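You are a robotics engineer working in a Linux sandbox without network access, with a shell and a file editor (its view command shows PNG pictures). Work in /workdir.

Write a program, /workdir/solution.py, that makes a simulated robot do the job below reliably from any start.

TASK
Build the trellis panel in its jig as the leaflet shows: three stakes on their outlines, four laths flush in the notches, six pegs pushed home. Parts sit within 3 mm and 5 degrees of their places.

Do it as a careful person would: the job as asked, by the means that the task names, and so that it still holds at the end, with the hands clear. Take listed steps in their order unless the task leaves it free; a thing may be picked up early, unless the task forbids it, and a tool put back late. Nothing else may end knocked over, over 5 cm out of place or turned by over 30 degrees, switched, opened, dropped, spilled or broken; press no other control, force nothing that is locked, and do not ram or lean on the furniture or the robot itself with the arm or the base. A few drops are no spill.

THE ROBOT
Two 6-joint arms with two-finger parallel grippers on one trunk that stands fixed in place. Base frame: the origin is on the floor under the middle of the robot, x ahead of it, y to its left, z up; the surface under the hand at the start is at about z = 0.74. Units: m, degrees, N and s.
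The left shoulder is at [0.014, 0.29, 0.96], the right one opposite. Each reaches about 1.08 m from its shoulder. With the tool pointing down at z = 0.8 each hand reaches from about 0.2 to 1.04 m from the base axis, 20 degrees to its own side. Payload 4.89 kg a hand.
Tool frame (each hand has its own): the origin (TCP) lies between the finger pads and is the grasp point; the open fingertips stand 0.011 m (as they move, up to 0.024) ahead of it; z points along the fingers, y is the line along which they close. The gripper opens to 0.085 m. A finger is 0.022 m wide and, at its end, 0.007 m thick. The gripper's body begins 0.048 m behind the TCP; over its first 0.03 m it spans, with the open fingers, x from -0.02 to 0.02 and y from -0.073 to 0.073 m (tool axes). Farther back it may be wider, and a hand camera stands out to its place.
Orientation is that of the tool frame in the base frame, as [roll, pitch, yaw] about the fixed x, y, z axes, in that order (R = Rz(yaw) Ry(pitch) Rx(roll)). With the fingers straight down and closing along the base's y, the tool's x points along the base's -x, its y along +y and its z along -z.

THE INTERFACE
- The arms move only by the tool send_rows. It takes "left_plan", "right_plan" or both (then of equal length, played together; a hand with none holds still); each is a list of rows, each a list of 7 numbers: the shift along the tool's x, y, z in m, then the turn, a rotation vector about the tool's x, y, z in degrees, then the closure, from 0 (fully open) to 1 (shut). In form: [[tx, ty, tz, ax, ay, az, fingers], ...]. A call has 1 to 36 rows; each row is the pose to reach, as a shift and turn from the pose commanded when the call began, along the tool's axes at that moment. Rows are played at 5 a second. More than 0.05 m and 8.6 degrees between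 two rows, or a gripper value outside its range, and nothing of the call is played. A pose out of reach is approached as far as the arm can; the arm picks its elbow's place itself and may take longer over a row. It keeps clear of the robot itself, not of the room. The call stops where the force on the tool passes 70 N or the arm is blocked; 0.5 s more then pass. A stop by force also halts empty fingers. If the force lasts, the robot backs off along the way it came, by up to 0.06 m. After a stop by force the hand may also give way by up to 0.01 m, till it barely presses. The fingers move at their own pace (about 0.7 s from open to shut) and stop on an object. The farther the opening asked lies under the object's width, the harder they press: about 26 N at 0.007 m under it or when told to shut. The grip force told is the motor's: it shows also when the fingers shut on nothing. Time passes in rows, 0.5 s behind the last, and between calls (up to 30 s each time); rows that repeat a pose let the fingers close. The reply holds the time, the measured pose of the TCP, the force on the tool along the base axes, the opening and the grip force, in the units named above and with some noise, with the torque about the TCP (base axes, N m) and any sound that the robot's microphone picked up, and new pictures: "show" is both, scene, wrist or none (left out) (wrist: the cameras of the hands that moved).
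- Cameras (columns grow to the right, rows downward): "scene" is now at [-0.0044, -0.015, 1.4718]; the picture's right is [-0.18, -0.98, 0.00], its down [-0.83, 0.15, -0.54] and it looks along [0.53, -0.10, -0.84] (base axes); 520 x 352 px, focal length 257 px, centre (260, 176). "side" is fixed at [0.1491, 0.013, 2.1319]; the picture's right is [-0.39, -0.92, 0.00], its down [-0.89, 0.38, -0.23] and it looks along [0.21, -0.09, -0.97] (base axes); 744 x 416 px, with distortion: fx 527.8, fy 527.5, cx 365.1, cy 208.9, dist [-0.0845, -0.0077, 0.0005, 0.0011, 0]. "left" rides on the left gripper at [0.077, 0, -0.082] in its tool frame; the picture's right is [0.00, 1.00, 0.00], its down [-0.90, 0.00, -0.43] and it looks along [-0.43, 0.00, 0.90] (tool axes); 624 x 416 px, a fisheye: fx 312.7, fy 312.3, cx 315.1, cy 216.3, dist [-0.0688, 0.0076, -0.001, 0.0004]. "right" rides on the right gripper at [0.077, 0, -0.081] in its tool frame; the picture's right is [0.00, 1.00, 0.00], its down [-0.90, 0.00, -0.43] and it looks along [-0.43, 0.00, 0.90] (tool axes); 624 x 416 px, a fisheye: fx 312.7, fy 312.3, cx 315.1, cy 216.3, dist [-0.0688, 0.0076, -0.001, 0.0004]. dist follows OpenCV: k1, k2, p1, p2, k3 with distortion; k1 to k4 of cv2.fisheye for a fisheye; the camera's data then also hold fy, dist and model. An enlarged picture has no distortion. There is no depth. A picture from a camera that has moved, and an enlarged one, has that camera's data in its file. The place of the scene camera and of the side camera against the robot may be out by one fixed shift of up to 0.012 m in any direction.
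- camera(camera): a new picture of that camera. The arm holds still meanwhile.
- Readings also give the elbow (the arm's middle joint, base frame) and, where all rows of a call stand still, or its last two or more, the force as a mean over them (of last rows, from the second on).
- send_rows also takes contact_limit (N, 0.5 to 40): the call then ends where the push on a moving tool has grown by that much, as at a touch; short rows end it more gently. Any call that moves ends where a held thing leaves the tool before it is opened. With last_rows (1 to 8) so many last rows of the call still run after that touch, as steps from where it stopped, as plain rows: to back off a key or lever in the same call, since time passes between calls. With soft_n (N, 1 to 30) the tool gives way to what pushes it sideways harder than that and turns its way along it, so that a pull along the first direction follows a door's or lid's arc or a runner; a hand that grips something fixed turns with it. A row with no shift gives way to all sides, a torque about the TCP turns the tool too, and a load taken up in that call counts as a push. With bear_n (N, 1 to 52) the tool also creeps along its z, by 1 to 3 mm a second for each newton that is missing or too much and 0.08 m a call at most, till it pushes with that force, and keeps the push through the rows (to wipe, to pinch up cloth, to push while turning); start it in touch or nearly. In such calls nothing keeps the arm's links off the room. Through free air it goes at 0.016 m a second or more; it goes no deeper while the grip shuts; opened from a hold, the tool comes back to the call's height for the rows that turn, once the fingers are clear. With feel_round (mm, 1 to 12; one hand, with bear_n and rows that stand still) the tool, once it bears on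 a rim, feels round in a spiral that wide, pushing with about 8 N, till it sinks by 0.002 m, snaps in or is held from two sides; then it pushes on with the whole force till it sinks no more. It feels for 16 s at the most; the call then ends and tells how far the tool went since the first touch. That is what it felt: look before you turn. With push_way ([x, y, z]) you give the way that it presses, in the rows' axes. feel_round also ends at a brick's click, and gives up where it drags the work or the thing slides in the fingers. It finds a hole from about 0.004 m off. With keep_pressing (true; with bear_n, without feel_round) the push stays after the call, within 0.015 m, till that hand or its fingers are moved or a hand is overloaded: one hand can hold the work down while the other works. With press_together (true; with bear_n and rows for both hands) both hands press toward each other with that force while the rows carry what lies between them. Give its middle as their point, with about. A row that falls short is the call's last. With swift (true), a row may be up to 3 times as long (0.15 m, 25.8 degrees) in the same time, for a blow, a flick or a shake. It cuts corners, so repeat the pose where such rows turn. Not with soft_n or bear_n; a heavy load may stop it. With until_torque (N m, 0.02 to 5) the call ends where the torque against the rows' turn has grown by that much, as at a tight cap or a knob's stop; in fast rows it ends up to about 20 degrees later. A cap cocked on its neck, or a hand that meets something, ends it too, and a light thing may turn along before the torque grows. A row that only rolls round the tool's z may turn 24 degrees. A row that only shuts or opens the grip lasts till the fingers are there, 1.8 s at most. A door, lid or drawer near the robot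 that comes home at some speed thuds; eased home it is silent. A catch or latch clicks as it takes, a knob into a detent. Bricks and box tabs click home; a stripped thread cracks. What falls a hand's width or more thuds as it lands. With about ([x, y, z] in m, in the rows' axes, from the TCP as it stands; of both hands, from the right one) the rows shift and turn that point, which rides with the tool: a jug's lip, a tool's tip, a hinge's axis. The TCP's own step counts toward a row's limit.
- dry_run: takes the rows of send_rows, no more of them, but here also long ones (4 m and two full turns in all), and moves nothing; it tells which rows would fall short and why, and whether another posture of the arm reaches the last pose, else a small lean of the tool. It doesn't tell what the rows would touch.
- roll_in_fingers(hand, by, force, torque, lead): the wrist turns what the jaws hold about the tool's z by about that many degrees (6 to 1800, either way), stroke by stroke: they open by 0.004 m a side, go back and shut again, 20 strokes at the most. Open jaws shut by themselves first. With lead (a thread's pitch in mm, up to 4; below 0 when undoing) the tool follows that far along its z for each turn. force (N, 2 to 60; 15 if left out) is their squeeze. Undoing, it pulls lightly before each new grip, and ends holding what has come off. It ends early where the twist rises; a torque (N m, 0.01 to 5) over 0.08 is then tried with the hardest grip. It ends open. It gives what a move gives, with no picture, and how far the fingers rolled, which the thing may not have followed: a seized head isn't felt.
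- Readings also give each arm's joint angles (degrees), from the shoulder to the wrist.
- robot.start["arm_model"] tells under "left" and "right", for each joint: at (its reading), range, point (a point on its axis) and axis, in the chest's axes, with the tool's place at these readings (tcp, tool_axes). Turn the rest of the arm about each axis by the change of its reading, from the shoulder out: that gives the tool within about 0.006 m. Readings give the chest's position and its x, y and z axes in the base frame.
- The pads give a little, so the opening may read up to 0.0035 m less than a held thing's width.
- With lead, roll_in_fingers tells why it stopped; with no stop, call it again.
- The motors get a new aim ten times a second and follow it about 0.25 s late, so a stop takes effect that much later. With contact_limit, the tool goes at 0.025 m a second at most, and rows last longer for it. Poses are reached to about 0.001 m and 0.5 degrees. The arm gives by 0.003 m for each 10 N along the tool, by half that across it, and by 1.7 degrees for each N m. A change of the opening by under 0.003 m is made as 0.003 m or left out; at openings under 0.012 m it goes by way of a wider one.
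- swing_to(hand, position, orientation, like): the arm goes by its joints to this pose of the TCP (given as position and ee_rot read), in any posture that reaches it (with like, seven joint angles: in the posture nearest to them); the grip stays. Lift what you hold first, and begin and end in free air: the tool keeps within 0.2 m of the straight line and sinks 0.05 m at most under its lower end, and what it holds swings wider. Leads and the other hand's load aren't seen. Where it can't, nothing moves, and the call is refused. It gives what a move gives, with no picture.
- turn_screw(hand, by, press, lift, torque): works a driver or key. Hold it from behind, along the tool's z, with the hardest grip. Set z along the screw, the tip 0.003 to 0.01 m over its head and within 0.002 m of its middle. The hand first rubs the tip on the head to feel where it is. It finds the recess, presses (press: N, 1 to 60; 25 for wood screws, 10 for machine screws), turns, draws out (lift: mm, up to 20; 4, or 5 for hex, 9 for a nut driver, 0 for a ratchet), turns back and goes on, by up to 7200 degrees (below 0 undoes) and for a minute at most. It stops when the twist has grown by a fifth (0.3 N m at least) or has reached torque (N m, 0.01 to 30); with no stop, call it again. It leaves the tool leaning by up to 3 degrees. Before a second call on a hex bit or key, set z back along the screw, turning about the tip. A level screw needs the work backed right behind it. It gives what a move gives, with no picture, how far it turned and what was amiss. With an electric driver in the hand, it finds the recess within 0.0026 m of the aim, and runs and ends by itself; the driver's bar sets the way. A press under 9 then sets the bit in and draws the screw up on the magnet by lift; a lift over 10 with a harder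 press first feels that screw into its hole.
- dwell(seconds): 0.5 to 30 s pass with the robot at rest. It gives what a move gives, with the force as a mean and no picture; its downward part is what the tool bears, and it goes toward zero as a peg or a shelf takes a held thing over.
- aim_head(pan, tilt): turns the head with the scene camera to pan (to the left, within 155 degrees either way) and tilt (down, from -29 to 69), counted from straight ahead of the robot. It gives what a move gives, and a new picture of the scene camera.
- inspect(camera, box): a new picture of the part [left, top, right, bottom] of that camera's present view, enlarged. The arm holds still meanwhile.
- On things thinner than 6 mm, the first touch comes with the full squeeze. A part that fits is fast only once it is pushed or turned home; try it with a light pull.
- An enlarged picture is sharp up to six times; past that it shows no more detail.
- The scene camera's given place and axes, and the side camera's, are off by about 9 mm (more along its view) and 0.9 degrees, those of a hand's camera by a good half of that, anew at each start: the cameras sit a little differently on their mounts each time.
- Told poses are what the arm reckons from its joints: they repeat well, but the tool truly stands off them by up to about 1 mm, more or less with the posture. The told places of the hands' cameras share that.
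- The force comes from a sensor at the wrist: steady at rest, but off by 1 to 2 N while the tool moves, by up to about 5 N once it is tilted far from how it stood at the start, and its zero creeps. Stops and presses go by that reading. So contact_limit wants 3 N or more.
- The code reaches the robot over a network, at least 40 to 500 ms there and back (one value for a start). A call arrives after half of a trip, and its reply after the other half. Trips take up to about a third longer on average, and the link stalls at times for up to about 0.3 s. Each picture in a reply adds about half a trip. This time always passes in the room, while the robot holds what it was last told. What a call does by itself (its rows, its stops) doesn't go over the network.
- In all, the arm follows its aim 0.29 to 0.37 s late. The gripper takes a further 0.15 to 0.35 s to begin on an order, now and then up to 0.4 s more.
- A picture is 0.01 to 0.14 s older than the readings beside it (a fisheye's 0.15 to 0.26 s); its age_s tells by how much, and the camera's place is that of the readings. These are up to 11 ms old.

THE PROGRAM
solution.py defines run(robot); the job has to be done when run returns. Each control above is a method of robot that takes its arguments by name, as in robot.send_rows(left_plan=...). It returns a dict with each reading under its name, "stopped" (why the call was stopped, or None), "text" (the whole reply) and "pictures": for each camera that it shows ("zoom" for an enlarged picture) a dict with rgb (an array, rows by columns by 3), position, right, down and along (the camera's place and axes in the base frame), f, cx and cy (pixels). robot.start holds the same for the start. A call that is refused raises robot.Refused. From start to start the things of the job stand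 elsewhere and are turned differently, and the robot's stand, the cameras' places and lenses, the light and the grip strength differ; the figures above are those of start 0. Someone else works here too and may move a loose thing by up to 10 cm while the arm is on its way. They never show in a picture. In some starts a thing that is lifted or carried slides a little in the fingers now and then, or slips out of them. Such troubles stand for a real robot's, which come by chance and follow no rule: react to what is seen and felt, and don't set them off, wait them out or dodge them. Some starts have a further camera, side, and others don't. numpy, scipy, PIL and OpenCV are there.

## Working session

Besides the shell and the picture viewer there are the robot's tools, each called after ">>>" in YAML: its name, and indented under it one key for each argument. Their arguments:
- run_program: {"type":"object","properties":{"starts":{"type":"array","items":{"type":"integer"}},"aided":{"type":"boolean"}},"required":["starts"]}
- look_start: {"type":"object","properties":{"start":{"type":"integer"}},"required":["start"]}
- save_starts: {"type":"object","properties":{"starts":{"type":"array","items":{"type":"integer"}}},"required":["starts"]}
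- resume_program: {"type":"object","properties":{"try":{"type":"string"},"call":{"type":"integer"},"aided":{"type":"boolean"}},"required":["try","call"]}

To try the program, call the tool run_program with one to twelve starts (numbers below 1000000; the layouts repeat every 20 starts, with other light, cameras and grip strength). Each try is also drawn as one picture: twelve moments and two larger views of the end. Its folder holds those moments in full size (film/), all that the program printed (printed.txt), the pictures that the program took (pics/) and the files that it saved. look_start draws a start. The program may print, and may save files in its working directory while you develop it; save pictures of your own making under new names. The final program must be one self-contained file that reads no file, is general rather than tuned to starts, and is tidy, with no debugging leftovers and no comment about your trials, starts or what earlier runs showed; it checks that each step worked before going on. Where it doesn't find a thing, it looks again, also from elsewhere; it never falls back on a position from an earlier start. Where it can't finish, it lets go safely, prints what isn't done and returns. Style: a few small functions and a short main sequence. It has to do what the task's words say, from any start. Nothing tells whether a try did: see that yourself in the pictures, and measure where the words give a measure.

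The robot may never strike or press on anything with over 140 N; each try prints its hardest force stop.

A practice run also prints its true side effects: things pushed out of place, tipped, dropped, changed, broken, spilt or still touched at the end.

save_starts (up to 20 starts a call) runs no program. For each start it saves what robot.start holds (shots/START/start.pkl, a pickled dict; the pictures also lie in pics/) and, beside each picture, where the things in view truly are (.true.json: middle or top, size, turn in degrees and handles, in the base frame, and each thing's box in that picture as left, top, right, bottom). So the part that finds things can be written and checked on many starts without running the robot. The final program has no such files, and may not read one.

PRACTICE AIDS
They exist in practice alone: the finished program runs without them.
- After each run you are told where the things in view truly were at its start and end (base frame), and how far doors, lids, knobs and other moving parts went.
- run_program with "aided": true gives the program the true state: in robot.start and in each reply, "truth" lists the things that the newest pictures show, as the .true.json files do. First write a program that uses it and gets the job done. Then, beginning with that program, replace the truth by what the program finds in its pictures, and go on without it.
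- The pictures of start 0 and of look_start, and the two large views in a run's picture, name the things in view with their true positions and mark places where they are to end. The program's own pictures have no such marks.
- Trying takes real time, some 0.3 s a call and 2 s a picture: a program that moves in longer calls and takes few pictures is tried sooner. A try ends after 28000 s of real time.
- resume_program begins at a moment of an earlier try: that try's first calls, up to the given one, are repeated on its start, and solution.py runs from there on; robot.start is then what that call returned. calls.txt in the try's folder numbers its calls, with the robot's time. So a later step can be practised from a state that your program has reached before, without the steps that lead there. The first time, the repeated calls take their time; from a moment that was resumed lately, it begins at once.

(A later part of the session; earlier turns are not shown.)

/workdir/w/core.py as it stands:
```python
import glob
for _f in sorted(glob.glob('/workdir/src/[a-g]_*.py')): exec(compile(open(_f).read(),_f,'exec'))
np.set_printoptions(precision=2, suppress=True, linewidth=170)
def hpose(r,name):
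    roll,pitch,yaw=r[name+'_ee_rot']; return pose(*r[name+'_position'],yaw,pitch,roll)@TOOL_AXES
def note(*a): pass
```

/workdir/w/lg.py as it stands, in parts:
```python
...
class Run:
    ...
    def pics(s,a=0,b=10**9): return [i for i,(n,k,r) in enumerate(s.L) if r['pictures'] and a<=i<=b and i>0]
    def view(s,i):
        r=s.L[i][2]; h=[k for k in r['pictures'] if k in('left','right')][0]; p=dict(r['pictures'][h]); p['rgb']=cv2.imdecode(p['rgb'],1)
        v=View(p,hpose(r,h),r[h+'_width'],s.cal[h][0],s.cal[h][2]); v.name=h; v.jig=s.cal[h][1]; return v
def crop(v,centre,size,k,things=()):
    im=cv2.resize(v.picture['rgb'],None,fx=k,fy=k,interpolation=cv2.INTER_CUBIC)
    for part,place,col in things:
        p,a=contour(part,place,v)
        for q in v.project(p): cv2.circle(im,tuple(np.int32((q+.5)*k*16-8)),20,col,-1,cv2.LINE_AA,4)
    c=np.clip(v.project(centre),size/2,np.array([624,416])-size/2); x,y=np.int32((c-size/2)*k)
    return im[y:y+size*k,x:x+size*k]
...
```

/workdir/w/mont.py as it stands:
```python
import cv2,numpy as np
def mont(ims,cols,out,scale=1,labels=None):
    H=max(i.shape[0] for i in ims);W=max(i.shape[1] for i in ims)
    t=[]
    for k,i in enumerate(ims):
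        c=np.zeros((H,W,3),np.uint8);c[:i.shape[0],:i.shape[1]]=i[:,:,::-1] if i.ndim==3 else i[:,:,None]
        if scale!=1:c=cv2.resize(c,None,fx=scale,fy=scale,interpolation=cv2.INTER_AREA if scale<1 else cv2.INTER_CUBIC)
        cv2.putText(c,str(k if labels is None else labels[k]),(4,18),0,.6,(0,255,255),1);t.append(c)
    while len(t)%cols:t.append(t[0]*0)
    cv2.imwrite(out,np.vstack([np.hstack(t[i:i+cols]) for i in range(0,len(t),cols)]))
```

```bash
cd /workdir; cat src/d_hand.py src/e_cell.py
```

```text
# ---------------------------------------------------------------- the arms

@functools.lru_cache(maxsize=64)
def hand_points(opening):
    """Points on the hand's fingers, body, camera and wrist."""
    boxes = [lattice(xs, (-0.025, 0.025), (0.075, 0.135)).reshape(-1, 3) for xs in ((-0.105, -0.06), (0.03, 0.058))]
    edges = [np.linspace(start, end, int(norm(end - start) / 0.004) + 2)
             for solid in finger_solids(opening) + boxes for start, end in itertools.combinations(solid, 2)]
    return np.vstack([*edges, *(circle(0.045, z) for z in (0.08, 0.12, 0.16, 0.2, 0.25, 0.3))])


def aimed(point, distance, yaw=0.0, pitch=0.0, roll=0.0):
    """The hand's pose from which its camera sees a point from that far, a little above the picture's middle."""
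    return pose(*point, yaw, pitch, roll) @ pose(0.077 - 0.2 * distance, 0, 0.98 * distance - 0.082)


class Hand:
    """One arm with its gripper and camera. Its pose is the measured one, its aim the commanded one."""

    def __init__(self, robot, name):
        self.robot, self.name = robot, name
        self.read(robot.start)
        self.closure = 0.0
        self.shoulder = np.add(robot.start["chest position"], robot.start["arm_model"][name]["point"][0])
        self.home = pose(0.42, np.copysign(0.62, self.shoulder[1]), TABLE + 0.34)
        self.mount = inv(self.pose) @ told_place(robot.start["pictures"][name])
        self.mat_colour = np.full(3, 90.0)
        self.jig = None

    def read(self, reply):
        roll, pitch, yaw = reply[self.name + "_ee_rot"]
        self.pose = self.aim = pose(*reply[self.name + "_position"], yaw, pitch, roll) @ TOOL_AXES
        self.opening, self.reply = reply[self.name + "_width"], reply

    def bearing(self, place):
        """The heading of the arm's upright plane for a pose of the hand."""
        x, y, _ = apply(place, (0, 0, 0.242)) - self.shoulder
        return np.degrees(np.arctan2(y, x) + np.copysign(np.arcsin(0.134 / max(np.hypot(x, y), 0.134)), self.shoulder[1]))

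    def margin(self, place):
        """Roughly how far a pose lies within the arm's reach, with the forearm off the trunk and the bench."""
        bearing = self.bearing(place)
        outward, normal = pose(yaw=bearing)[:3, :2].T
        link = unit(np.cross(normal, place[:3, 2]))
        wrist = apply(place, (0, 0, 0.242)) - 0.1 * link
        stretch = np.hypot((wrist - self.shoulder) @ outward, wrist[2] - self.shoulder[2])
        twist = np.degrees(np.arctan2(link @ place[:3, 1], link @ place[:3, 0]))
        across = -bearing * np.sign(self.shoulder[1])
        return min(0.8 - stretch, 3 * (stretch - 0.16), (160 - abs(twist)) / 200, (53 - across) / 200, wrist[2] - TABLE - 0.11)

    def path(self, start, goal, step):
        """Poses along a straight line; the wrist turns the way that its stops allow."""
        turns = [self.bearing(end) + wrap(heading(end) - self.bearing(end)) for end in (start, goal)]
        leans = [pose(yaw=-turn)[:3, :3] @ end[:3, :3] for turn, end in zip(turns, (start, goal))]
        lean = Rotation.from_matrix(leans[0].T @ leans[1]).as_rotvec()
        shift = goal[:3, 3] - start[:3, 3]
        count = int(max(norm(shift) / step, (abs(turns[1] - turns[0]) + np.degrees(norm(lean))) / 7)) + 1
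        return [pose(*start[:3, 3] + share * shift, turns[0] + share * (turns[1] - turns[0]))
                @ frame(leans[0], 0) @ nudge(np.r_[0, 0, 0, share * lean])
                for share in np.arange(1, count + 1) / count]

    def play(self, poses, **options):
        """Goes through the poses. Only a move that feels for contact may be stopped."""
        for first in range(0, len(poses), 24):
            batch = (self.path(self.pose, poses[first], 0.045) + poses[first + 1:first + 24])[:36]
            rows = [[*map(float, np.concatenate(offset(self.aim @ TOOL_AXES, place @ TOOL_AXES))), self.closure]
                    for place in batch]
            try:
                self.read(self.robot.send_rows(**{self.name + "_plan": rows}, **options))
            except self.robot.Refused as refusal:
                raise Failed(f"the {self.name} arm refused a move: {refusal}") from refusal
            if "contact_limit" in options:
                if self.reply["stopped"]:
                    return
                self.aim = batch[-1]
            elif self.reply["stopped"]:
                raise Failed(self.reply["stopped"].split(";")[0])

    def move(self, goal, step=0.04, rest=0, **options):
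        self.play(self.path(self.pose, goal, step) + [goal] * rest, **options)

    def settle(self, goal):
        """Goes to the goal and takes out what error is left."""
        for _ in range(4):
            self.move(goal, 0.02, rest=2)
            shift, turn = map(norm, offset(self.pose, goal))
            if shift < 0.00025 and turn < 0.16:
                break
        if shift > 0.003 or turn > 2:
            raise Failed(f"the {self.name} hand doesn't get to its place")

    def feel(self, goal, limit=4.0, beyond=0.0, step=0.0015):
        """Creeps down to the goal, or beyond it, till it touches something; gives its height over the goal."""
        self.move(pose(z=-beyond) @ goal, step, contact_limit=limit)
        return self.pose[2, 3] - goal[2, 3]

    def rise(self, height, step=0.01):
        self.move(pose(z=height) @ self.pose, step)

    def set_fingers(self, opening):
        closure = float(np.clip(1 - opening / WIDE, 0, 1))
        if closure != self.closure:
            self.closure = closure
            self.play([self.aim] * 3)

    def holds(self):
        return self.reply[self.name + "_grasp_force"] > 6 and self.opening > 0.004

    def check_grip(self, part):
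        if not self.holds():
            raise Failed(f"the {self.name} hand doesn't hold the {part.name}")

    def look(self):
        self.play([self.aim] * 2, show="wrist")
        return View(self.reply["pictures"][self.name], self.pose, self.opening, self.mount, self.mat_colour)


# ---------------------------------------------------------------- the workplace

SIGHTS = ((0, 0.27, 0, 15, 0), (0, 0.2, 0, -22, 0), (0.08, 0.17, -30, 0, 15), (0.04, 0.19, -80, -20, 0),
          (0, 0.2, -90, 10, 0), (-0.08, 0.17, 30, 0, -15), (-0.04, 0.19, 80, -20, 0), (0, 0.2, 90, 25, 0))
NO_LOAD = np.empty((0, 3))
Find = namedtuple("Find", "part place views")
Built = namedtuple("Built", "part seat view_before")


class Cell:
    """The two hands, what stands in their way, and the parts that are built in so far."""

    def __init__(self, robot):
        self.hands = [Hand(robot, "left"), Hand(robot, "right")]
        self.active, self.leaflet, self.last_seen = None, pose(x=2), np.array([0.4, 0, TABLE])
        self.built, self.tried_grips, self.vain_searches = [], [], 0
        self.overview = self.as_built = None

    @property
    def jig(self):
        return self.hands[0].jig

    def nearest_hand(self, point):
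        return self.hands[int(point[1] < 0)]

    def allows(self, hand, place, points):
        """Whether the hand reaches the pose with these points of it clear of the leaflet."""
        back, aside, up = apply(inv(self.leaflet) @ place, points).T
        inside = (abs(aside) < 0.23) & (up < 0.28) & (abs(back - 0.0965) < 0.104 - 0.364 * up)
        return hand.margin(place) > 0 and not inside.any()

    def near(self, hand, *places):
        """The first of these poses that is allowed, or else the nearest allowed one at the same height."""
        points = hand_points(WIDE)
        ways = unit((apply(places[0], (0, 0, 0.242)) - hand.shoulder) * (1, 1, 0)), np.array([1, 0, 0])
        shifts = sorted(np.arange(-0.5, 0.3, 0.01), key=abs)
        options = (pose(*shift * way) @ place for shift in shifts for place in places for way in ways)
        return next((option for option in options if self.allows(hand, option, points)), hand.home)

    def travel(self, hand, goal, load=NO_LOAD):
        """Takes the hand up, across and down to the goal, with the other hand out of its way."""
        if self.active not in (None, hand):
            self.park()
        self.active = hand
        points = np.vstack([hand_points(hand.opening), load])

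        def lifted(place, x=None):
            rise = max(TABLE + 0.055 - apply(place, points)[:, 2].min(), 0)
            return pose(0 if x is None else x - place[0, 3], 0, rise) @ place

        start, end = lifted(hand.pose), lifted(goal)
        stops = [[start, end]] + [[start, lifted(start, x), lifted(end, x), end] for x in (0.56, 0.48, 0.42)]
        routes = [[lifted(place) for leg in zip(via, via[1:]) for place in hand.path(*leg, 0.04)] for via in stops]
        if start[2, 3] > hand.pose[2, 3] + 0.002:
            hand.move(start, 0.02)
        hand.play(min(routes, key=lambda route: sum(not self.allows(hand, place, points) for place in route)))
        if end[2, 3] > goal[2, 3] + 0.001:
            hand.move(goal, 0.02)

    def park(self):
        if self.active:
            self.travel(self.active, self.active.home)
        self.active = None

    def look_from(self, hand, *places):
        self.travel(hand, self.near(hand, *places))
        hand.set_fingers(WIDE)
        return hand.look()

    def look_down(self, point, distance=0.38, yaw=0):
        return self.look_from(self.nearest_hand(point), aimed(point, distance, yaw, 10))

    def get_bearings(self):
        """Finds the jig and the leaflet, and calibrates both hands' cameras on the jig."""
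        for hand in self.hands:
            hand.move(self.near(hand, pose(*hand.pose[:2, 3], TABLE + 0.36)))
            self.travel(hand, hand.home)
        for hand in self.hands:
            if not any(self.find_jig(hand, y) for y in (0, -0.2, 0.2)):
                raise Failed(f"the {hand.name} hand's camera can't make out the jig")

    def find_jig(self, hand, y):
        view = self.look_from(hand, aimed((0.62, y, TABLE), 0.48, 0, 10))
        jig, match = spot_jig(view)
        if match < 0.6:
            return False
        hand.mat_colour, centre = mat_colour(view, jig), jig[:3, 3]
        self.leaflet = spot_leaflet(self.look_from(hand, aimed(centre + (0.1, 0.04, 0), 0.46, 0, 10)), jig)
        views = [self.look_from(hand, aimed(centre + (-0.02, aside, 0), *sight)) for aside, *sight in SIGHTS]
        mount, jig, quality = calibrate(views, hand.mount)
        note("calibrated", hand.name, jig[:3, 3] * 1000, heading(jig), quality, self.leaflet[:3, 3], heading(self.leaflet))
        if quality > 0.62:
            hand.mount, hand.jig = mount, jig
        return quality > 0.62

    def on_jig(self, points):
        return np.all(abs(apply(inv(self.jig), points)[..., :2]) < (0.2, 0.08), -1)

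    def off_jig(self, view, points):
        """Whether the view's rays through these points pass beside the panel."""
        return ~self.on_jig(points) & ~self.on_jig(points + 0.05 * (view.camera[:3, 3] - points))

    def loose(self, view, points):
        """Where the overview may show a loose part: off the jig, or where it has changed since the last part went in."""
        change = [np.log((view.sample(view.rgb[..., channel], points) + 15)
                         / (self.as_built.sample(self.as_built.rgb[..., channel], points) + 15)) for channel in range(3)]
        return np.maximum(self.off_jig(view, points), ramp(np.abs(change).max(0), 0.1, 0.2))

    def survey(self):
        self.overview = self.look_down(self.jig[:3, 3])
        self.as_built = self.as_built or self.overview

    def record(self, part, seat):
        self.built.append(Built(part, seat, self.as_built))
        self.as_built, self.tried_grips, self.vain_searches = None, [], 0

    def forget(self, built):
        self.built = [other for other in self.built if other is not built]
        self.as_built = built.view_before

    def is_built(self, part, place):
        return any(kind is part and same_spot(part, self.jig @ seat, place) for kind, seat, _ in self.built)

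    def sightings(self, part):
        """Rough poses of loose parts with their scores, from the jig outward; after a vain search, from other sides."""
        spots = part.spot(self.overview, self.loose)
        yield from sorted(spots, key=lambda spot: norm(spot[0][:2, 3] - self.jig[:2, 3]) - self.on_jig(spot[0][:3, 3]))
        yaw, distance = ((0, 0.38), (50, 0.3), (-50, 0.3))[self.vain_searches % 3]
        lookouts = self.jig[:3, 3] + lattice((-0.18, 0.06), (-0.36, 0, 0.36), [-PLATE]).reshape(-1, 3)
        for point in sorted(lookouts, key=lambda point: norm(point - self.last_seen)):
            spots = part.spot(self.look_down(point, distance, yaw), (lambda view, points: 1) if yaw else self.off_jig)
            yield from sorted(spots, key=lambda spot: -spot[1])

    def finds(self, part):
        """The loose parts of a kind, examined one by one. Doubtful sightings are examined if nothing else is found."""
        seen, doubtful = [], []

        def examined(roughs):
            for rough in roughs:
                if not any(same_spot(part, other, rough) for other in seen) and not self.is_built(part, rough):
                    find = self.examine(part, rough)
                    seen.append(find.place if find else rough)
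                    yield from [find] if find else []

        found = False
        for rough, score in self.sightings(part):
            if score > 0.84 or (self.on_jig(rough[:3, 3]) and not self.vain_searches):
                for find in examined([rough]):
                    found = True
                    yield find
            else:
                doubtful.append((rough, score))
        if not found:
            yield from examined(rough for rough, _ in sorted(doubtful, key=lambda spot: -spot[1])[:16])

    def examine(self, part, rough):
        """Looks at a spot from three sides; gives the loose part that is there, if any."""
        point = rough[:3, 3]
        views = [self.look_from(self.nearest_hand(point), *(aimed(point, part.viewing_distance, yaw, pitch)
                                                            for pitch in (-22, 0, 20))) for yaw in (70, 0, -70)]
        place, match = recognise(part, views, rough)
        note("examined", part.name, rough[:3, 3] * 1000, *(() if place is None else (place[:3, 3] * 1000, heading(place), place[2, :3])), match)
        return Find(part, place, views) if match > 0.55 and not self.is_built(part, place) else None

    def intruder(self, part, seat):
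        """A peg that lies on the jig, or stands where the part or the fingers beside it are to go."""
        def in_the_way(place, doubt):
            gap = abs(offset(self.jig @ seat, place)[0]) - part.extent - doubt
            return self.on_jig(place[:3, 3]) or np.all(gap[:2] < (0.022, 0.026))

        finds = (self.examine(PEG, rough) for rough, _ in PEG.spot(self.overview, self.loose) if in_the_way(rough, 0.008))
        return next((find for find in finds if find and in_the_way(find.place, 0)), None)

    def known_floor(self, points):
        """The height of the bench, the jig or the panel under these points."""
        local = apply(inv(self.jig), points)
        height = jig_height(local)
        for part, seat, _ in self.built:
            under = np.all(abs(apply(inv(seat), local)[:, :2]) < part.extent[:2], -1)
            height[under] = np.maximum(height[under], seat[2, 3] + part.extent[2])
        return TABLE + PLATE + height

    def floor(self, views, points):
        """How high things may stand under these points; beside the jig, only mat that is seen counts as bare."""
        bare = np.any([view.sample(view.mat, points * (1, 1, 0) + (0, 0, TABLE)) > 0.5 for view in views], 0)
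        height = self.known_floor(points)
        return np.where((height > TABLE + 0.001) | bare, height, TABLE + 0.028)


def same_spot(part, place, other):
    shift = pose(yaw=-heading(place))[:2, :2] @ (other - place)[:2, 3]
    return np.all(abs(shift) < part.extent[:2] + 0.003)
```

```bash
cd /workdir; cat src/f_plan.py src/g_job.py src/dev.py; cat mk.sh ed.py mkres.py; ls x w
```

```text
# ---------------------------------------------------------------- planning a move

Plan = namedtuple("Plan", "cost find hand grip opening target")
NO_PLAN = Plan(np.inf, *[None] * 5)
CLEAN, BEARABLE = 6, 30


def blocked(cell, views, place, points):
    """The area, in squares of 4 mm, where the hand's points may meet something; endless where they surely do."""
    points = apply(pose(z=0.002) @ place, points)
    points = points[points[:, 2] < TABLE + 0.045]
    if np.any(points[:, 2] < cell.known_floor(points)):
        return np.inf
    return len(np.unique(points[points[:, 2] < cell.floor(views, points), :2] // 0.004, axis=0))


def strain(hand, place):
    return 0.004 * abs(heading(place)) + 15 * max(0.07 - hand.margin(place), 0) + 1 - place[2, 2]


def pick_options(cell, find):
    """The ways to take a part, the cheapest first. Grips like one that was tried there before cost more."""
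    part, place, views = find
    tried = [grip for spot, grip in cell.tried_grips if same_spot(part, place, spot)]
    options = []
    for grip, cost in part.grips(place):
        for other in tried:
            cost += 12 if norm(offset(other, grip)[0]) < 0.012 and abs(other[:3, 1] @ grip[:3, 1]) > 0.9 else 4
        width = 2 * abs(apply(inv(grip) @ place, part.corners)[:, 1]).max()
        for opening, tightness in ((round(width + 0.012, 3), 0), (round(width + 0.005, 3), 1)):
            points = hand_points(opening)
            total = cost + tightness + blocked(cell, views, grip, points)
            options += [Plan(total + strain(hand, grip), find, hand, grip, opening, None)
                        for hand in cell.hands if total < BEARABLE and cell.allows(hand, grip, points)]
    return sorted(options, key=lambda option: option.cost)


def plan_move(cell, find, targets, target_views=()):
    """The cheapest way to take a part to one of the poses that targets gives for a hand.

    A peg may be let go of when it is half way into its hole.
    """
    points, best = hand_points(find.part.width + 0.008), NO_PLAN
    short = pose(z=0.007 if find.part is PEG and not target_views else 0)
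    for option in pick_options(cell, find):
        for target in targets(option.hand) if option.cost < best.cost else ():
            goal = target @ inv(find.place) @ option.grip
            cost = option.cost + strain(option.hand, goal) if goal[2, 2] > 0.7 else np.inf
            if cost < best.cost and cell.allows(option.hand, goal, points):
                if not blocked(cell, target_views, short @ goal, points):
                    best = option._replace(cost=cost, target=target)
    return best


def plan_seating(cell, find, seat):
    return plan_move(cell, find, lambda hand: [hand.jig @ seat @ pose(yaw=yaw) for yaw in find.part.turns])


def plan_aside(cell, find, seat=None):
    """The cheapest way to put a part on bare mat in front of the jig, so that it can go to its seat from there."""
    part, front = find.part, np.array([cell.jig[0, 3] - 0.17, 0, TABLE])
    views = [cell.look_down(front, 0.33)]
    attitude = np.eye(4) if find.place[2, 2] > 0.7 else frame(find.place[:3, :3], 0)
    attitude[2, 3] = 0.0005 - apply(attitude, part.corners)[:, 2].min()
    room = lattice(*[np.arange(-half, half, 0.008) for half in part.extent + 0.024]).reshape(-1, 3)

    def suits(target):
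        free = cell.floor(views, apply(target, room)).max() < TABLE + 0.001
        return free and (seat is None or plan_seating(cell, Find(part, target, views), seat).cost < CLEAN)

    for back, aside in itertools.product((0, -0.05), (0, -0.07, 0.07, -0.14, 0.14)):
        targets = list(filter(suits, (pose(*front + (back, aside, 0), yaw) @ attitude for yaw in range(0, 360, 30))))
        plan = plan_move(cell, find, lambda hand: targets, views)
        if plan is not NO_PLAN:
            return plan
    return NO_PLAN


def choose(cell, part, seat):
    """The loose part to go on with: one that has fallen on the jig or can go straight in, else the freest."""
    finds = []
    for find in cell.finds(part):
        if cell.on_jig(find.place[:3, 3]) or plan_seating(cell, find, seat).cost < CLEAN:
            return find
        finds.append(find)
    if not finds:
        cell.vain_searches += 1
        raise Failed(f"no loose {part.name} was found")
    return min(finds, key=lambda find: (pick_options(cell, find) + [NO_PLAN])[0].cost)


# ---------------------------------------------------------------- handling a part

AIM_SHIFTS = ((0, 0), (0, 0), (0.0012, 0), (-0.0012, 0), (0, 0.0012), (0, -0.0012))


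def pick(cell, plan):
    """Takes the part after a last look; gives its pose in the hand."""
    hand, (part, place, views) = plan.hand, plan.find
    cell.travel(hand, pose(z=0.05) @ plan.grip)
    hand.set_fingers(plan.opening)
    view = hand.look()
    match = fit(part, [view], place, (0.002, 0.002, 0.002, 2, 2, 2), (6, 3, 2))[2].mean()
    note("hover", match)
    if match < 0.5:
        raise Failed(f"the {part.name} is no longer where it was")
    refined = fit(part, [view, *views], place, (0.002, 0.002, 0.0005, 0.1, 0.1, 1), (4, 2))[0]
    grip = refined @ inv(place) @ plan.grip
    cell.tried_grips.append((place, grip))
    hand.settle(pose(z=0.02) @ grip)
    if hand.feel(grip, step=0.003) > 0.004:
        raise Failed(f"the {hand.name} hand meets something above the {part.name}")
    held = inv(hand.pose) @ refined
    hand.set_fingers(0)
    note("grip", (grip[2, 3] - hand.pose[2, 3]) * 1000, hand.opening, hand.reply[hand.name + "_grasp_force"])
    hand.check_grip(part)
    hand.rise(0.02, 0.007)
    return held


def bring(cell, plan, held, height):
    plan.hand.check_grip(plan.find.part)
    cell.travel(plan.hand, pose(z=height) @ plan.target @ inv(held), apply(held, plan.find.part.corners))


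def put_down(cell, plan, held):
    bring(cell, plan, held, 0.02)
    plan.hand.feel(plan.target @ inv(held), 3, 0.001)
    plan.hand.check_grip(plan.find.part)


def line_up(hand, part, held, target):
    """Sees how the part lies in the fingers and where a peg's hole is; gives both poses."""
    view = hand.look()
    hand.check_grip(part)
    place, match = best_fit(part, [view], [hand.pose @ held], part.play_in_hand, whole=False)
    note("in hand", offset(hand.pose @ held, place)[0] * 1000, offset(hand.pose @ held, place)[1], match)
    if match < 0.5:
        raise Failed(f"the {part.name} has shifted in the fingers")
    if part is PEG:
        hole, _, hits = fit(HOLE, [view], target, (0.003, 0.003, 0.0001, 0.1, 0.1, 0.1), (6, 3, 2))
        note("hole", (hole - target)[:3, 3] * 1000, hits.mean())
        target = hole if hits.mean() > 0.6 else target
    return inv(hand.pose) @ place, target


def insert(cell, plan, held):
    """Lowers the held part into its seat. A stick that catches is rubbed round; a part that misses is aimed anew."""
    hand, part = plan.hand, plan.find.part
    for shift in AIM_SHIFTS:
        bring(cell, plan, held, 0.035)
        held, target = line_up(hand, part, held, plan.target)
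        goal = pose(*shift) @ target @ inv(held)
        hand.settle(pose(z=part.depth + 0.004) @ goal)
        height = hand.feel(goal, 6, 0.001)
        note("lowered", offset(goal, hand.pose)[0] * 1000)
        if part is not PEG and height > 0.002:
            hand.play([pose(*step) @ hand.pose for step in circle(0.001, count=8)] * 2 + [hand.pose] * 3, bear_n=12)
            height = hand.pose[2, 3] - goal[2, 3]
            note("rubbed", offset(goal, hand.pose)[0] * 1000)
        hand.check_grip(part)
        if height < part.depth - 0.004:
            return
        hand.rise(0.015)
    raise Failed(f"the {part.name} doesn't go into its place")


def carry(cell, plan, finish):
    """Takes a part, finishes with it as given and lets go. If that fails, the part is put back where it lay."""
    hand, part, held = plan.hand, plan.find.part, None
    try:
        held = pick(cell, plan)
        finish(cell, plan, held)
    except Failed:
        if held is not None and hand.holds():
            put_down(cell, plan._replace(target=plan.find.place), held)
        raise
    finally:
        cell.last_seen = plan.find.place[:3, 3]
        hand.set_fingers(min(hand.opening + 0.008, plan.opening))
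        hand.rise(0.04)


def poise(cell, spot, views=()):
    """Brings shut fingertips over the point that spot gives for a hand; gives the hand and its pose at a touch."""
    points, hands = hand_points(0), sorted(cell.hands, key=lambda hand: hand is not cell.active)
    options = [(hand, pose(*spot(hand), yaw) @ pose(x, y, fingertip(0)))
               for y, x, yaw, hand in itertools.product((0, 0.004, -0.004), (0, 0.008, -0.008), (0, 90, -90), hands)]
    costs = [blocked(cell, views, goal, points) if cell.allows(hand, goal, points) else np.inf for hand, goal in options]
    if min(costs) == np.inf:
        raise Failed("neither hand gets at the part")
    hand, goal = options[np.argmin(costs)]
    cell.travel(hand, pose(z=0.03) @ goal)
    hand.set_fingers(0)
    hand.settle(pose(z=0.015) @ goal)
    return hand, goal


def press_home(cell, part, seat):
    """Presses on the part's top, and checks by the fingertips' height that the part is there and fully down."""
    for along in part.press_points:
        hand, goal = poise(cell, lambda hand: apply(hand.jig @ seat, (along, 0, part.extent[2])))
        for push in (8, 20, 40):
            height = hand.feel(goal, push, 0.004 + 0.0003 * push)
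            note("pressed", push, height * 1000, hand.reply[hand.name + "_ft_force"][2])
            if height < 0.0015:
                break
        hand.rise(0.025)
        if not -0.004 < height < 0.002:
            raise Failed(f"the {part.name}'s top is {1000 * height:+.0f} mm from its place")


def drag(cell, find):
    """Draws a part that can't be gripped where it lies toward free space, under the shut fingertips."""
    body = apply(find.place, find.part.corners)
    room = np.vstack([body + step for step in circle(0.012, count=8)])
    way = min(np.vstack([circle(0.012, count=12), circle(0.025, count=12)]),
              key=lambda way: 8 * cell.floor(find.views, body + 0.5 * way).sum() + cell.floor(find.views, room + way).sum())
    note("drag", way * 1000)
    x, y, _ = apply(find.place, (find.part.hold, 0, 0))
    hand, goal = poise(cell, lambda hand: (x, y, body[:, 2].max()), find.views)
    if hand.feel(goal, 4, 0.004) < 0.004:
        hand.move(pose(*way) @ hand.pose, 0.003, bear_n=6)
    hand.rise(0.025)
    cell.tried_grips.clear()


# ---------------------------------------------------------------- the job

STEPS = [*((STAKE, pose(0, v, 0.008)) for v in ROWS),
         *((DRILLED_LATH, pose(u, 0, 0.008, 90)) for u in DRILLED),
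         *((LONG_LATH, pose(u, 0, 0.008, 90)) for u in NOTCHES if u not in DRILLED),
         *((PEG, pose(u, v, 0.022)) for u in DRILLED for v in ROWS)]


def work_toward(cell, part, seat):
    """Seats a part, or else makes the one move that has to come first. Gives whether the part is home."""
    cell.survey()
    intruder = part is not PEG and cell.intruder(part, seat)
    find = intruder or choose(cell, part, seat)
    direct = NO_PLAN if intruder else plan_seating(cell, find, seat)
    aside = NO_PLAN if direct.cost < CLEAN else plan_aside(cell, find, None if intruder else seat)
    note("plans", *[f"{k}:{p.cost:.1f},{p.hand.name},{heading(p.grip):.0f},{p.grip[2, 2]:.2f},{p.opening}" for k, p in (("direct", direct), ("aside", aside)) if p.hand])
    if direct.cost < min(aside.cost + CLEAN, BEARABLE):
        carry(cell, direct, insert)
        press_home(cell, part, seat)
        return True
    if aside.cost < BEARABLE:
        carry(cell, aside, put_down)
        cell.last_seen = aside.target[:3, 3]
    else:
        drag(cell, find)
    return False


def build_in(cell, part, seat):
    for _ in range(12):
        try:
            if work_toward(cell, part, seat):
                return cell.record(part, seat)
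        except Failed as trouble:
            print(f"{part.name}: {trouble}")
            note("FAILED", trouble)
            if cell.vain_searches > 2:
                break
    raise Failed(f"a {part.name} could not be built in")


def come_out(cell):
    """The long laths and pegs that neither look nor feel as if they were still in place."""
    cell.survey()
    aslant = cell.look_from(cell.active, *(aimed(cell.jig[:3, 3], 0.33, 0, 0, roll) for roll in (25, -25)))
    for built in [built for built in cell.built if built.part in (LONG_LATH, PEG)]:
        if not all(built.part.shows_at(view, cell.jig @ built.seat) for view in (cell.overview, aslant)):
            try:
                note("doubt", built.part.name)
                press_home(cell, built.part, built.seat)
            except Failed as trouble:
                print(f"{built.part.name}: {trouble}")
                yield built


def make_good(cell):
    """Checks the finished panel, and builds in anew what has come out."""
    for _ in range(4):
        built = next(come_out(cell), None)
        if built is None:
            return
        cell.forget(built)
        build_in(cell, built.part, built.seat)
    raise Failed("parts keep coming out")


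def run(robot):
    cell = Cell(robot)
    try:
        cell.get_bearings()
        for part, seat in STEPS:
            build_in(cell, part, seat)
        make_good(cell)
        print("The panel is built.")
    except Failed as trouble:
        missing = [part.name for part, seat in STEPS if not any(seat is built.seat for built in cell.built)]
        print(f"Stopped, as {trouble}. Not in place: {', '.join(missing)}.")
    with contextlib.suppress(Failed):
        cell.park()


import pickle as _pk, time as _tm
np.set_printoptions(precision=2, suppress=True, linewidth=170)
class _Rec:
    def __init__(s, robot):
        s.robot = robot; s.start = robot.start; s.Refused = robot.Refused; s.log = []; s.add('start', {}, robot.start)
    def add(s, n, kw, r):
        q = dict(r); q['pictures'] = {c: {k: (cv2.imencode('.png', v)[1] if k == 'rgb' else v) for k, v in p.items()} for c, p in r.get('pictures', {}).items()}
        s.log.append((n, kw, q))
    def __getattr__(s, n):
        def f(**kw):
            r = getattr(s.robot, n)(**kw); s.add(n, kw, r)
            if r.get('stopped') and 'as much as was asked' not in r['stopped']: note('!!stop', r['stopped'][:150])
            if 'sound' in r['text'] or 'heard' in r['text']: note('!!sound', [l for l in r['text'].split('\n') if 'sound' in l or 'heard' in l])
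            return r
        return f
_NOTES = open('notes.txt', 'w')
def note(*a):
    print(len(REC.log) - 1, *[round(float(x), 3) if isinstance(x, (float, np.floating)) else x[:50] if isinstance(x, str) and 'as was asked' in x else x for x in a], file=_NOTES, flush=True)
_run = run
_init = Cell.__init__
def _keep(s, robot):
    global CELL
    CELL = s; _init(s, robot)
Cell.__init__ = _keep
def run(robot):
    global REC
    REC = rec = _Rec(robot)
    try: _run(rec)
    finally:
        _pk.dump(rec.log, open('log.pkl', 'wb'))
        _pk.dump({h.name: (h.mount, h.jig, h.mat_colour) for h in CELL.hands} | {'leaflet': CELL.leaflet}, open('cal.pkl', 'wb'))
        note('end', rec.log[-1][2].get('clock'))
cd /workdir; cat src/[a-g]_*.py src/${1:-dev.py} > solution.py; python -m py_compile solution.py
def sub(f,a,b,n=1):
    s=open('/workdir/src/'+f).read(); assert s.count(a)>=1,(f,a); assert n==0 or s.count(a)==n,(f,a,s.count(a)); open('/workdir/src/'+f,'w').write(s.replace(a,b))
def cut(f,a,b,new):
    s=open('/workdir/src/'+f).read(); i=s.index(a); j=s.index(b,i) if b else len(s); open('/workdir/src/'+f,'w').write(s[:i]+new+s[j:])
"""mkres.py RUN CALL SCRIPT : solution.py that restores the calibration of RUN and runs SCRIPT's exp(cell)"""
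import sys,pickle,glob,numpy as np
run,call,script=sys.argv[1],int(sys.argv[2]),sys.argv[3]
d='/workdir/runs/'+run
L=pickle.load(open(d+'/log.pkl','rb')); cal=pickle.load(open(d+'/cal.pkl','rb'))
s0=L[0][2]
if len(sys.argv)>4: s0=pickle.load(open('/workdir/runs/'+sys.argv[4]+'/log.pkl','rb'))[0][2]
clos={h:([0.0]+[k[h+'_plan'][-1][6] for n,k,r in L[:call+1] if k.get(h+'_plan')])[-1] for h in('left','right')}
tl=lambda a: None if a is None else np.asarray(a).tolist()
base={'arm_model':s0['arm_model'],'chest position':s0['chest position']}
pics={h:{k:(tl(v) if not isinstance(v,str) else v) for k,v in s0['pictures'][h].items() if k in('right','down','along','position')} for h in('left','right')}
src=''.join(open(f).read() for f in sorted(glob.glob('/workdir/src/[a-g]_*.py')))+open('/workdir/src/dev.py').read()
src+=f'''
def _run(robot):
    robot.start = dict(robot.start) | {base!r} | {{'pictures': {pics!r}}}
    cell = Cell(robot)
    cal = {({h:[tl(x) for x in cal[h]] for h in('left','right')})!r}
    for hand in cell.hands:
        hand.mount, hand.jig, hand.mat_colour = map(np.array, cal[hand.name]); hand.closure = {clos!r}[hand.name]
    cell.leaflet = np.array({tl(cal['leaflet'])!r})
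    exp(cell)
'''+open(script).read()
open('/workdir/solution.py','w').write(src)
w:
C.pkl
C2.pkl
a.png
b.png
ba.py
base.py
cam.py
cl.py
col.py
core.py
data.py
ds.py
f.png
lay.py
lg.py
meas.py
mont.py
sc0.png
sc1.png
sc2.png
sc3.png
sm.py
t1.py
t2.py
t3.py
t4.py
t5.py
t6.py
t7.py
t8.py
truth.py
v1.py
x.npy
z0.png
z1.png
z2.png

x:
e1.py
e2.py
last.py
```

```bash
cd /workdir; cat w/lg.py w/sm.py w/cl.py w/truth.py; ls tries 2>/dev/null | tail -15; ls
```

```text
import pickle,cv2,numpy as np,glob
def log(run):
    f=glob.glob(f'/workdir/runs/{run}*/log.pkl')[0] if '/' not in run else run
    L=pickle.load(open(f,'rb'))
    for n,kw,r in L:
        for p in r['pictures'].values():
            p['rgb']=cv2.imdecode(p['rgb'],1)
    return L
import os
from core import *
from mont import mont
class Run:
    def __init__(s,run):
        s.dir=glob.glob(f'/workdir/runs/{run}')[0] if '_' in run else glob.glob(f'/workdir/runs/{run}*')[0]
        s.L=pickle.load(open(s.dir+'/log.pkl','rb')); s.cal=pickle.load(open(s.dir+'/cal.pkl','rb'))
    def pics(s,a=0,b=10**9): return [i for i,(n,k,r) in enumerate(s.L) if r['pictures'] and a<=i<=b and i>0]
    def view(s,i):
        r=s.L[i][2]; h=[k for k in r['pictures'] if k in('left','right')][0]; p=dict(r['pictures'][h]); p['rgb']=cv2.imdecode(p['rgb'],1)
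        v=View(p,hpose(r,h),r[h+'_width'],s.cal[h][0],s.cal[h][2]); v.name=h; v.jig=s.cal[h][1]; return v
def crop(v,centre,size,k,things=()):
    im=cv2.resize(v.picture['rgb'],None,fx=k,fy=k,interpolation=cv2.INTER_CUBIC)
    for part,place,col in things:
        p,a=contour(part,place,v)
        for q in v.project(p): cv2.circle(im,tuple(np.int32((q+.5)*k*16-8)),20,col,-1,cv2.LINE_AA,4)
    c=np.clip(v.project(centre),size/2,np.array([624,416])-size/2); x,y=np.int32((c-size/2)*k)
    return im[y:y+size*k,x:x+size*k]
class _Fake:
    def __init__(s,start): s.start=start
def mkcell(R,built=0):
    c=Cell(_Fake(R.L[0][2]))
    for h in c.hands: h.mount,h.jig,h.mat_colour=R.cal[h.name]
    c.leaflet=R.cal['leaflet']; c.built=[Built(p,s,None) for p,s in STEPS[:built]]
    return c
import sys,glob,re
for d in sorted(glob.glob(f'/workdir/runs/{sys.argv[1]}_start*'),key=lambda d:int(d.split('start')[1])):
    N=[l.rstrip() for l in open(d+'/notes.txt')]
    ev=[l[:110] for l in N if re.search(r'FAILED|!!|drag|doubt',l)]
    nums=lambda l:[float(x) for x in re.findall(r'-?\d+\.\d*',l)]
    big=[l[:80] for l in N if ' in hand' in l and (max(map(abs,nums(l)[:3]))>2.5 or max(map(abs,nums(l)[3:6]))>3 or nums(l)[6]<0.75)]
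    hi=[l for l in N if 'pressed' in l and 'pressed 8' not in l]
    print(d.split('/')[-1],N[-1],'aside',sum('aside' in l for l in N),'rub',sum('rubbed' in l for l in N),'ins',sum('lowered' in l for l in N),'exam',sum('examined' in l for l in N),'cal',[nums(l)[4] for l in N if 'calibrated' in l])
    for l in sorted(ev+big+hi,key=lambda l:int(l.split()[0]))[:int(sys.argv[2]) if len(sys.argv)>2 else 8]: print('    ',l)
from lg import *
import sys
R=Run(sys.argv[1])
for i in range(int(sys.argv[2]),int(sys.argv[3])+1):
    n,kw,r=R.L[i]; h='left' if 'left_plan' in kw else 'right'; P=hpose(r,h)
    print(i,h[0],len(kw[h+'_plan']),kw.get('contact_limit',''),'P' if r['pictures'] else '',np.round(P[:3,3]*1000,1),'hd',round(heading(P)),'z',P[:3,2],r[h+'_width'],r[h+'_ft_force'],*((r[h+'_wrist_torque'],np.round(r[h+'_joint angles']),r[h+'_elbow']) if len(sys.argv)>4 else ()),(r['stopped'] or '')[11:18])
import json,glob
def truth(s):
    T={}
    for f in glob.glob(f'/workdir/shots/{s}/pics/*.true.json'):
        for t in json.load(open(f))['things']:
            T[(t['name'],tuple(t['centre']))]=t
    return sorted(T.values(),key=lambda t:(t['name'],t['centre']))
if __name__=='__main__':
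  for s in range(20):
    print('--',s)
    T=truth(s)
    for n in sorted({t['name'] for t in T}):
        if n in('masking tape',):continue
        print('  ',n[:9],' '.join('(%d,%d,%d%s)'%(t['centre'][0]*1000,t['centre'][1]*1000,t['yaw'],'' if t['tilt']==0 else ' tilt%s'%t['tilt']) for t in T if t['name']==n),{(tuple(t['size']),tuple(t['foot_top_z'])) for t in T if t['name']==n} if s<3 else {t['foot_top_z'][0] for t in T if t['name']==n})
__pycache__
ed.py
mk.sh
mkres.py
pics
runs
shots
solution.py
src
src_v1
src_v2
start0
w
x
```

```bash
cd /workdir; cat w/core.py w/mont.py; ls runs/019_start21 | head; cat runs/019_start21/notes.txt | tail -40 | cut -c1-150; cat x/e2.py | head -30
```

```text
import glob
for _f in sorted(glob.glob('/workdir/src/[a-g]_*.py')): exec(compile(open(_f).read(),_f,'exec'))
np.set_printoptions(precision=2, suppress=True, linewidth=170)
def hpose(r,name):
    roll,pitch,yaw=r[name+'_ee_rot']; return pose(*r[name+'_position'],yaw,pitch,roll)@TOOL_AXES
def note(*a): pass
import cv2,numpy as np
def mont(ims,cols,out,scale=1,labels=None):
    H=max(i.shape[0] for i in ims);W=max(i.shape[1] for i in ims)
    t=[]
    for k,i in enumerate(ims):
        c=np.zeros((H,W,3),np.uint8);c[:i.shape[0],:i.shape[1]]=i[:,:,::-1] if i.ndim==3 else i[:,:,None]
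        if scale!=1:c=cv2.resize(c,None,fx=scale,fy=scale,interpolation=cv2.INTER_AREA if scale<1 else cv2.INTER_CUBIC)
        cv2.putText(c,str(k if labels is None else labels[k]),(4,18),0,.6,(0,255,255),1);t.append(c)
    while len(t)%cols:t.append(t[0]*0)
    cv2.imwrite(out,np.vstack([np.hstack(t[i:i+cols]) for i in range(0,len(t),cols)]))
cal.pkl
calls.txt
film
film.png
log.pkl
notes.txt
pics
printed.txt
solution.py
231 plans direct:1.3,left,0,1.00,0.025
234 hover 1.0
240 grip 0.609 0.02 25.8
242 !!stop stopped in row 2 (left hand): the held thing left the tool; the commanded pose is now the measured one
244 FAILED stopped in row 2 (left hand): the held thing left the tool
257 examined drilled lath [638.98 446.87 748.  ] [637.74 445.23 747.87] 96.497 [-0. -0.  1.] 0.906
257 plans direct:0.7,left,-84,1.00,0.032
260 hover 1.0
266 grip 0.46 0.02 25.8
271 in hand [ 0.43 -0.07  0.21] [ 0.   -0.23 -0.03] 0.828
276 lowered [-0.08 -0.44  6.6 ]
277 rubbed [ 1.01 -0.12 -0.6 ]
288 pressed 8 -0.397 0.9
296 pressed 8 -0.098 1.5
311 examined drilled lath [663.83 325.05 748.  ] [653.53 323.79 747.84] 4.705 [-0. -0.  1.] 0.23
319 examined drilled lath [744.98 569.31 748.  ] 0
325 examined drilled lath [645.98 287.31 748.  ] [642.56 285.32 750.17] -174.191 [-0.02  0.01  1.  ] 0.506
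337 examined drilled lath [640.76 206.04 748.  ] [640.32 208.03 747.9 ] 179.471 [0.   0.02 1.  ] 0.233
342 FAILED no loose drilled lath was found
359 examined drilled lath [621.91 208.63 748.  ] [640.25 207.86 747.88] 179.413 [0. 0. 1.] 0.236
365 examined drilled lath [594.91 319.63 748.  ] [609.93 320.21 748.04] 4.78 [-0. -0.  1.] 0.185
379 examined drilled lath [646.12 287.33 748.  ] [642.79 284.99 750.43] 6.623 [-0.   -0.01  1.  ] 0.56
379 plans direct:0.0,left,7,1.00,0.032
382 hover 0.498
383 FAILED the drilled lath is no longer where it was
398 examined drilled lath [612.95 320.45 748.  ] [609.8  320.2  748.12] -175.238 [ 0. -0.  1.] 0.196
408 examined drilled lath [636.81 207.23 748.  ] [640.25 208.   747.88] -0.497 [-0.  0.  1.] 0.222
422 examined drilled lath [645.95 287.45 748.  ] [642.49 285.42 750.45] -174.103 [-0.02  0.01  1.  ] 0.51
428 examined drilled lath [615.95  53.45 748.  ] [620.22  56.61 747.9 ] 89.942 [ 0. -0.  1.] 0.105
435 examined drilled lath [777.81 -14.77 748.  ] [774.98 -16.34 747.92] 89.906 [0. 0. 1.] 0.117
441 examined drilled lath [616.53 -58.12 748.  ] [620.16 -58.78 747.84] -90.207 [-0.  0.  1.] 0.169
448 examined drilled lath [1141.19  266.89  748.  ] 0
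448 FAILED no loose drilled lath was found
472 examined drilled lath [685.36 207.59 748.  ] [684.45 207.38 748.  ] 179.464 [0. 0. 1.] 0.265
478 examined drilled lath [655.36 324.59 748.  ] [653.63 323.75 748.03] -175.286 [-0. -0.  1.] 0.217
484 examined drilled lath [910.76 178.23 748.  ] 0
490 examined drilled lath [763.36 312.59 748.  ] 0
496 examined drilled lath [639.66 285.11 748.  ] [642.52 285.68 750.6 ] -174.167 [-0.02  0.01  1.  ] 0.481
496 FAILED no loose drilled lath was found
497 end 1289.7
def exp(cell):
    hand = cell.hands[0]
    hand.rise(0.1)
    robot = hand.robot
    robot.aim_head(pan=0, tilt=15)
    for k, yaw in enumerate((90, 0, -90)):
        hand.move(pose(0.55, 0.0, 1.2, yaw), rest=2)
        p = robot.camera(camera='scene')['pictures']['scene']
        ray = (apply(hand.pose, (0, 0, 0.15)) - p['position']) @ np.column_stack([p['right'], p['down'], p['along']])
        u, v = ray[:2] / ray[2] * p['f'] + (p['cx'], p['cy'])
        robot.inspect(camera='scene', box=[int(u - 70), int(v - 90), int(u + 70), int(v + 90)])
```

```bash
cd /workdir; ls runs/019_start21/*.png runs/019_start23/*.png; cat runs/019_start23/notes.txt | sed -n '/^2[0-9][0-9] /p' | cut -c1-150
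```

```text
runs/019_start21/film.png
runs/019_start23/film.png
200 lowered [ 0.34  0.14 -0.16]
209 pressed 8 -0.523 1.1
216 pressed 8 0.152 1.1
227 examined drilled lath [617.29 360.51 748.  ] [618.66 360.75 748.28] -170.19 [-0.  0.  1.] 0.982
227 plans direct:0.0,left,10,1.00,0.032
230 hover 1.0
236 grip 0.212 0.02 41.7
239 !!stop stopped in row 6 (left hand): the held thing left the tool; the commanded pose is now the measured one
241 FAILED stopped in row 6 (left hand): the held thing left the tool
250 examined drilled lath [525.98 533.06 748.  ] [528.62 534.81 748.12] -22.176 [0. 0. 1.] 0.911
250 plans direct:0.1,left,-22,1.00,0.032
253 hover 0.995
259 grip -0.033 0.02 41.4
264 in hand [-0.26 -0.4   0.83] [0.   0.21 0.3 ] 0.86
269 lowered [ 0.54 -0.22  5.22]
270 rubbed [ 0.6  -0.29 -0.18]
280 pressed 8 -0.288 1.2
287 pressed 8 -0.386 1.2
```

```bash
cd /workdir/w; cat > t9.py <<'E'
from lg import *
R=Run('019_start21'); ims=[]
for i in R.pics(319,325): 
    v=R.view(i); ims.append(crop(v,(0.6426,0.2853,0.75),280,2))
R=Run('019_start23')
print([l[:130] for l in open(R.dir+'/notes.txt') if 'examined drilled' in l][-8:])
mont(ims,3,'a.png')
E
python t9.py; python cl.py 019_start21 238 244;  python cl.py 019_start23 234 241
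```

```text
['389 examined drilled lath [667.84  42.82 748.  ] [668.1   50.87 775.15] 90.071 [-0.   -0.02  1.  ] 0.143\n', '395 examined drilled lath [727.18  80.54 748.  ] [726.14  82.46 747.5 ] -90.142 [ 0.01 -0.01  1.  ] 0.113\n', '401 examined drilled lath [589.82 311.   748.  ] [589.5  304.76 748.32] -0.17 [-0.  0.  1.] 0.148\n', '423 examined drilled lath [678.07 426.45 748.  ] [676.36 425.03 748.18] 7.02 [ 0. -0.  1.] 0.217\n', '429 examined drilled lath [728.63  82.31 748.  ] [726.04  82.56 747.95] 90.099 [-0.  0.  1.] 0.109\n', '435 examined drilled lath [587.31 309.8  748.  ] [589.3  304.77 747.97] -0.127 [0. 0. 1.] 0.127\n', '441 examined drilled lath [570.07  81.45 748.  ] [586.92  58.2  762.59] 89.882 [-0.01 -0.    1.  ] 0.263\n', '448 examined drilled lath [656.26 -77.59 748.  ] [648.98 -91.38 759.98] -179.965 [ 0.   -0.01  1.  ] 0.483\n']
238 l 3   [615.3 262.6 787.2] hd 1 z [-0. -0.  1.] 0.0248 [-0.1, -0.5, -0.5] 
239 l 7 4.0  [615.6 261.5 766.2] hd 1 z [-0. -0.  1.] 0.0248 [-0.1, -1.2, 0.2] 
240 l 3   [615.6 261.5 766.2] hd 0 z [-0. -0.  1.] 0.0201 [-0.6, -1.0, 0.2] 
241 l 3   [615.7 261.7 786.4] hd 0 z [-0. -0.  1.] 0.0201 [0.4, -0.5, -0.7] 
242 l 2   [615.9 261.3 819.6] hd 0 z [-0. -0.  1.] 0.0 [0.2, -0.4, -0.3] row 2 (
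243 l 3   [616.  261.3 819.6] hd 0 z [-0. -0.  1.] 0.0079 [0.4, -0.4, -0.4] 
244 l 5   [615.3 261.4 859.7] hd 0 z [-0. -0.  1.] 0.0079 [0.3, 0.0, 0.0] 
234 l 3   [589.6 355.9 788.2] hd 10 z [0. 0. 1.] 0.0324 [-0.3, -0.6, 0.1] 
235 l 7 4.0  [589.4 355.7 767.4] hd 10 z [0. 0. 1.] 0.0324 [-0.2, -0.8, 0.3] 
236 l 3   [589.2 355.7 767.4] hd 10 z [-0.01 -0.    1.  ] 0.02 [-0.2, -0.6, 0.5] 
237 l 3   [588.9 355.9 787.4] hd 10 z [-0.01 -0.    1.  ] 0.02 [-0.2, -0.7, -0.7] 
238 l 2   [588.7 355.8 821.1] hd 10 z [-0.01 -0.    1.  ] 0.02 [-0.5, -0.7, -0.7] 
239 l 12   [604.3 139.9 822.2] hd 5 z [-0.  0.  1.] 0.0 [-0.6, 0.0, -0.1] row 6 (
240 l 3   [604.3 140.1 822.2] hd 5 z [-0.  0.  1.] 0.008 [-0.2, -0.3, -0.2] 
241 l 5   [604.1 140.3 862.1] hd 5 z [-0.  0.  1.] 0.008 [-0.6, -0.3, -0.4] 
```

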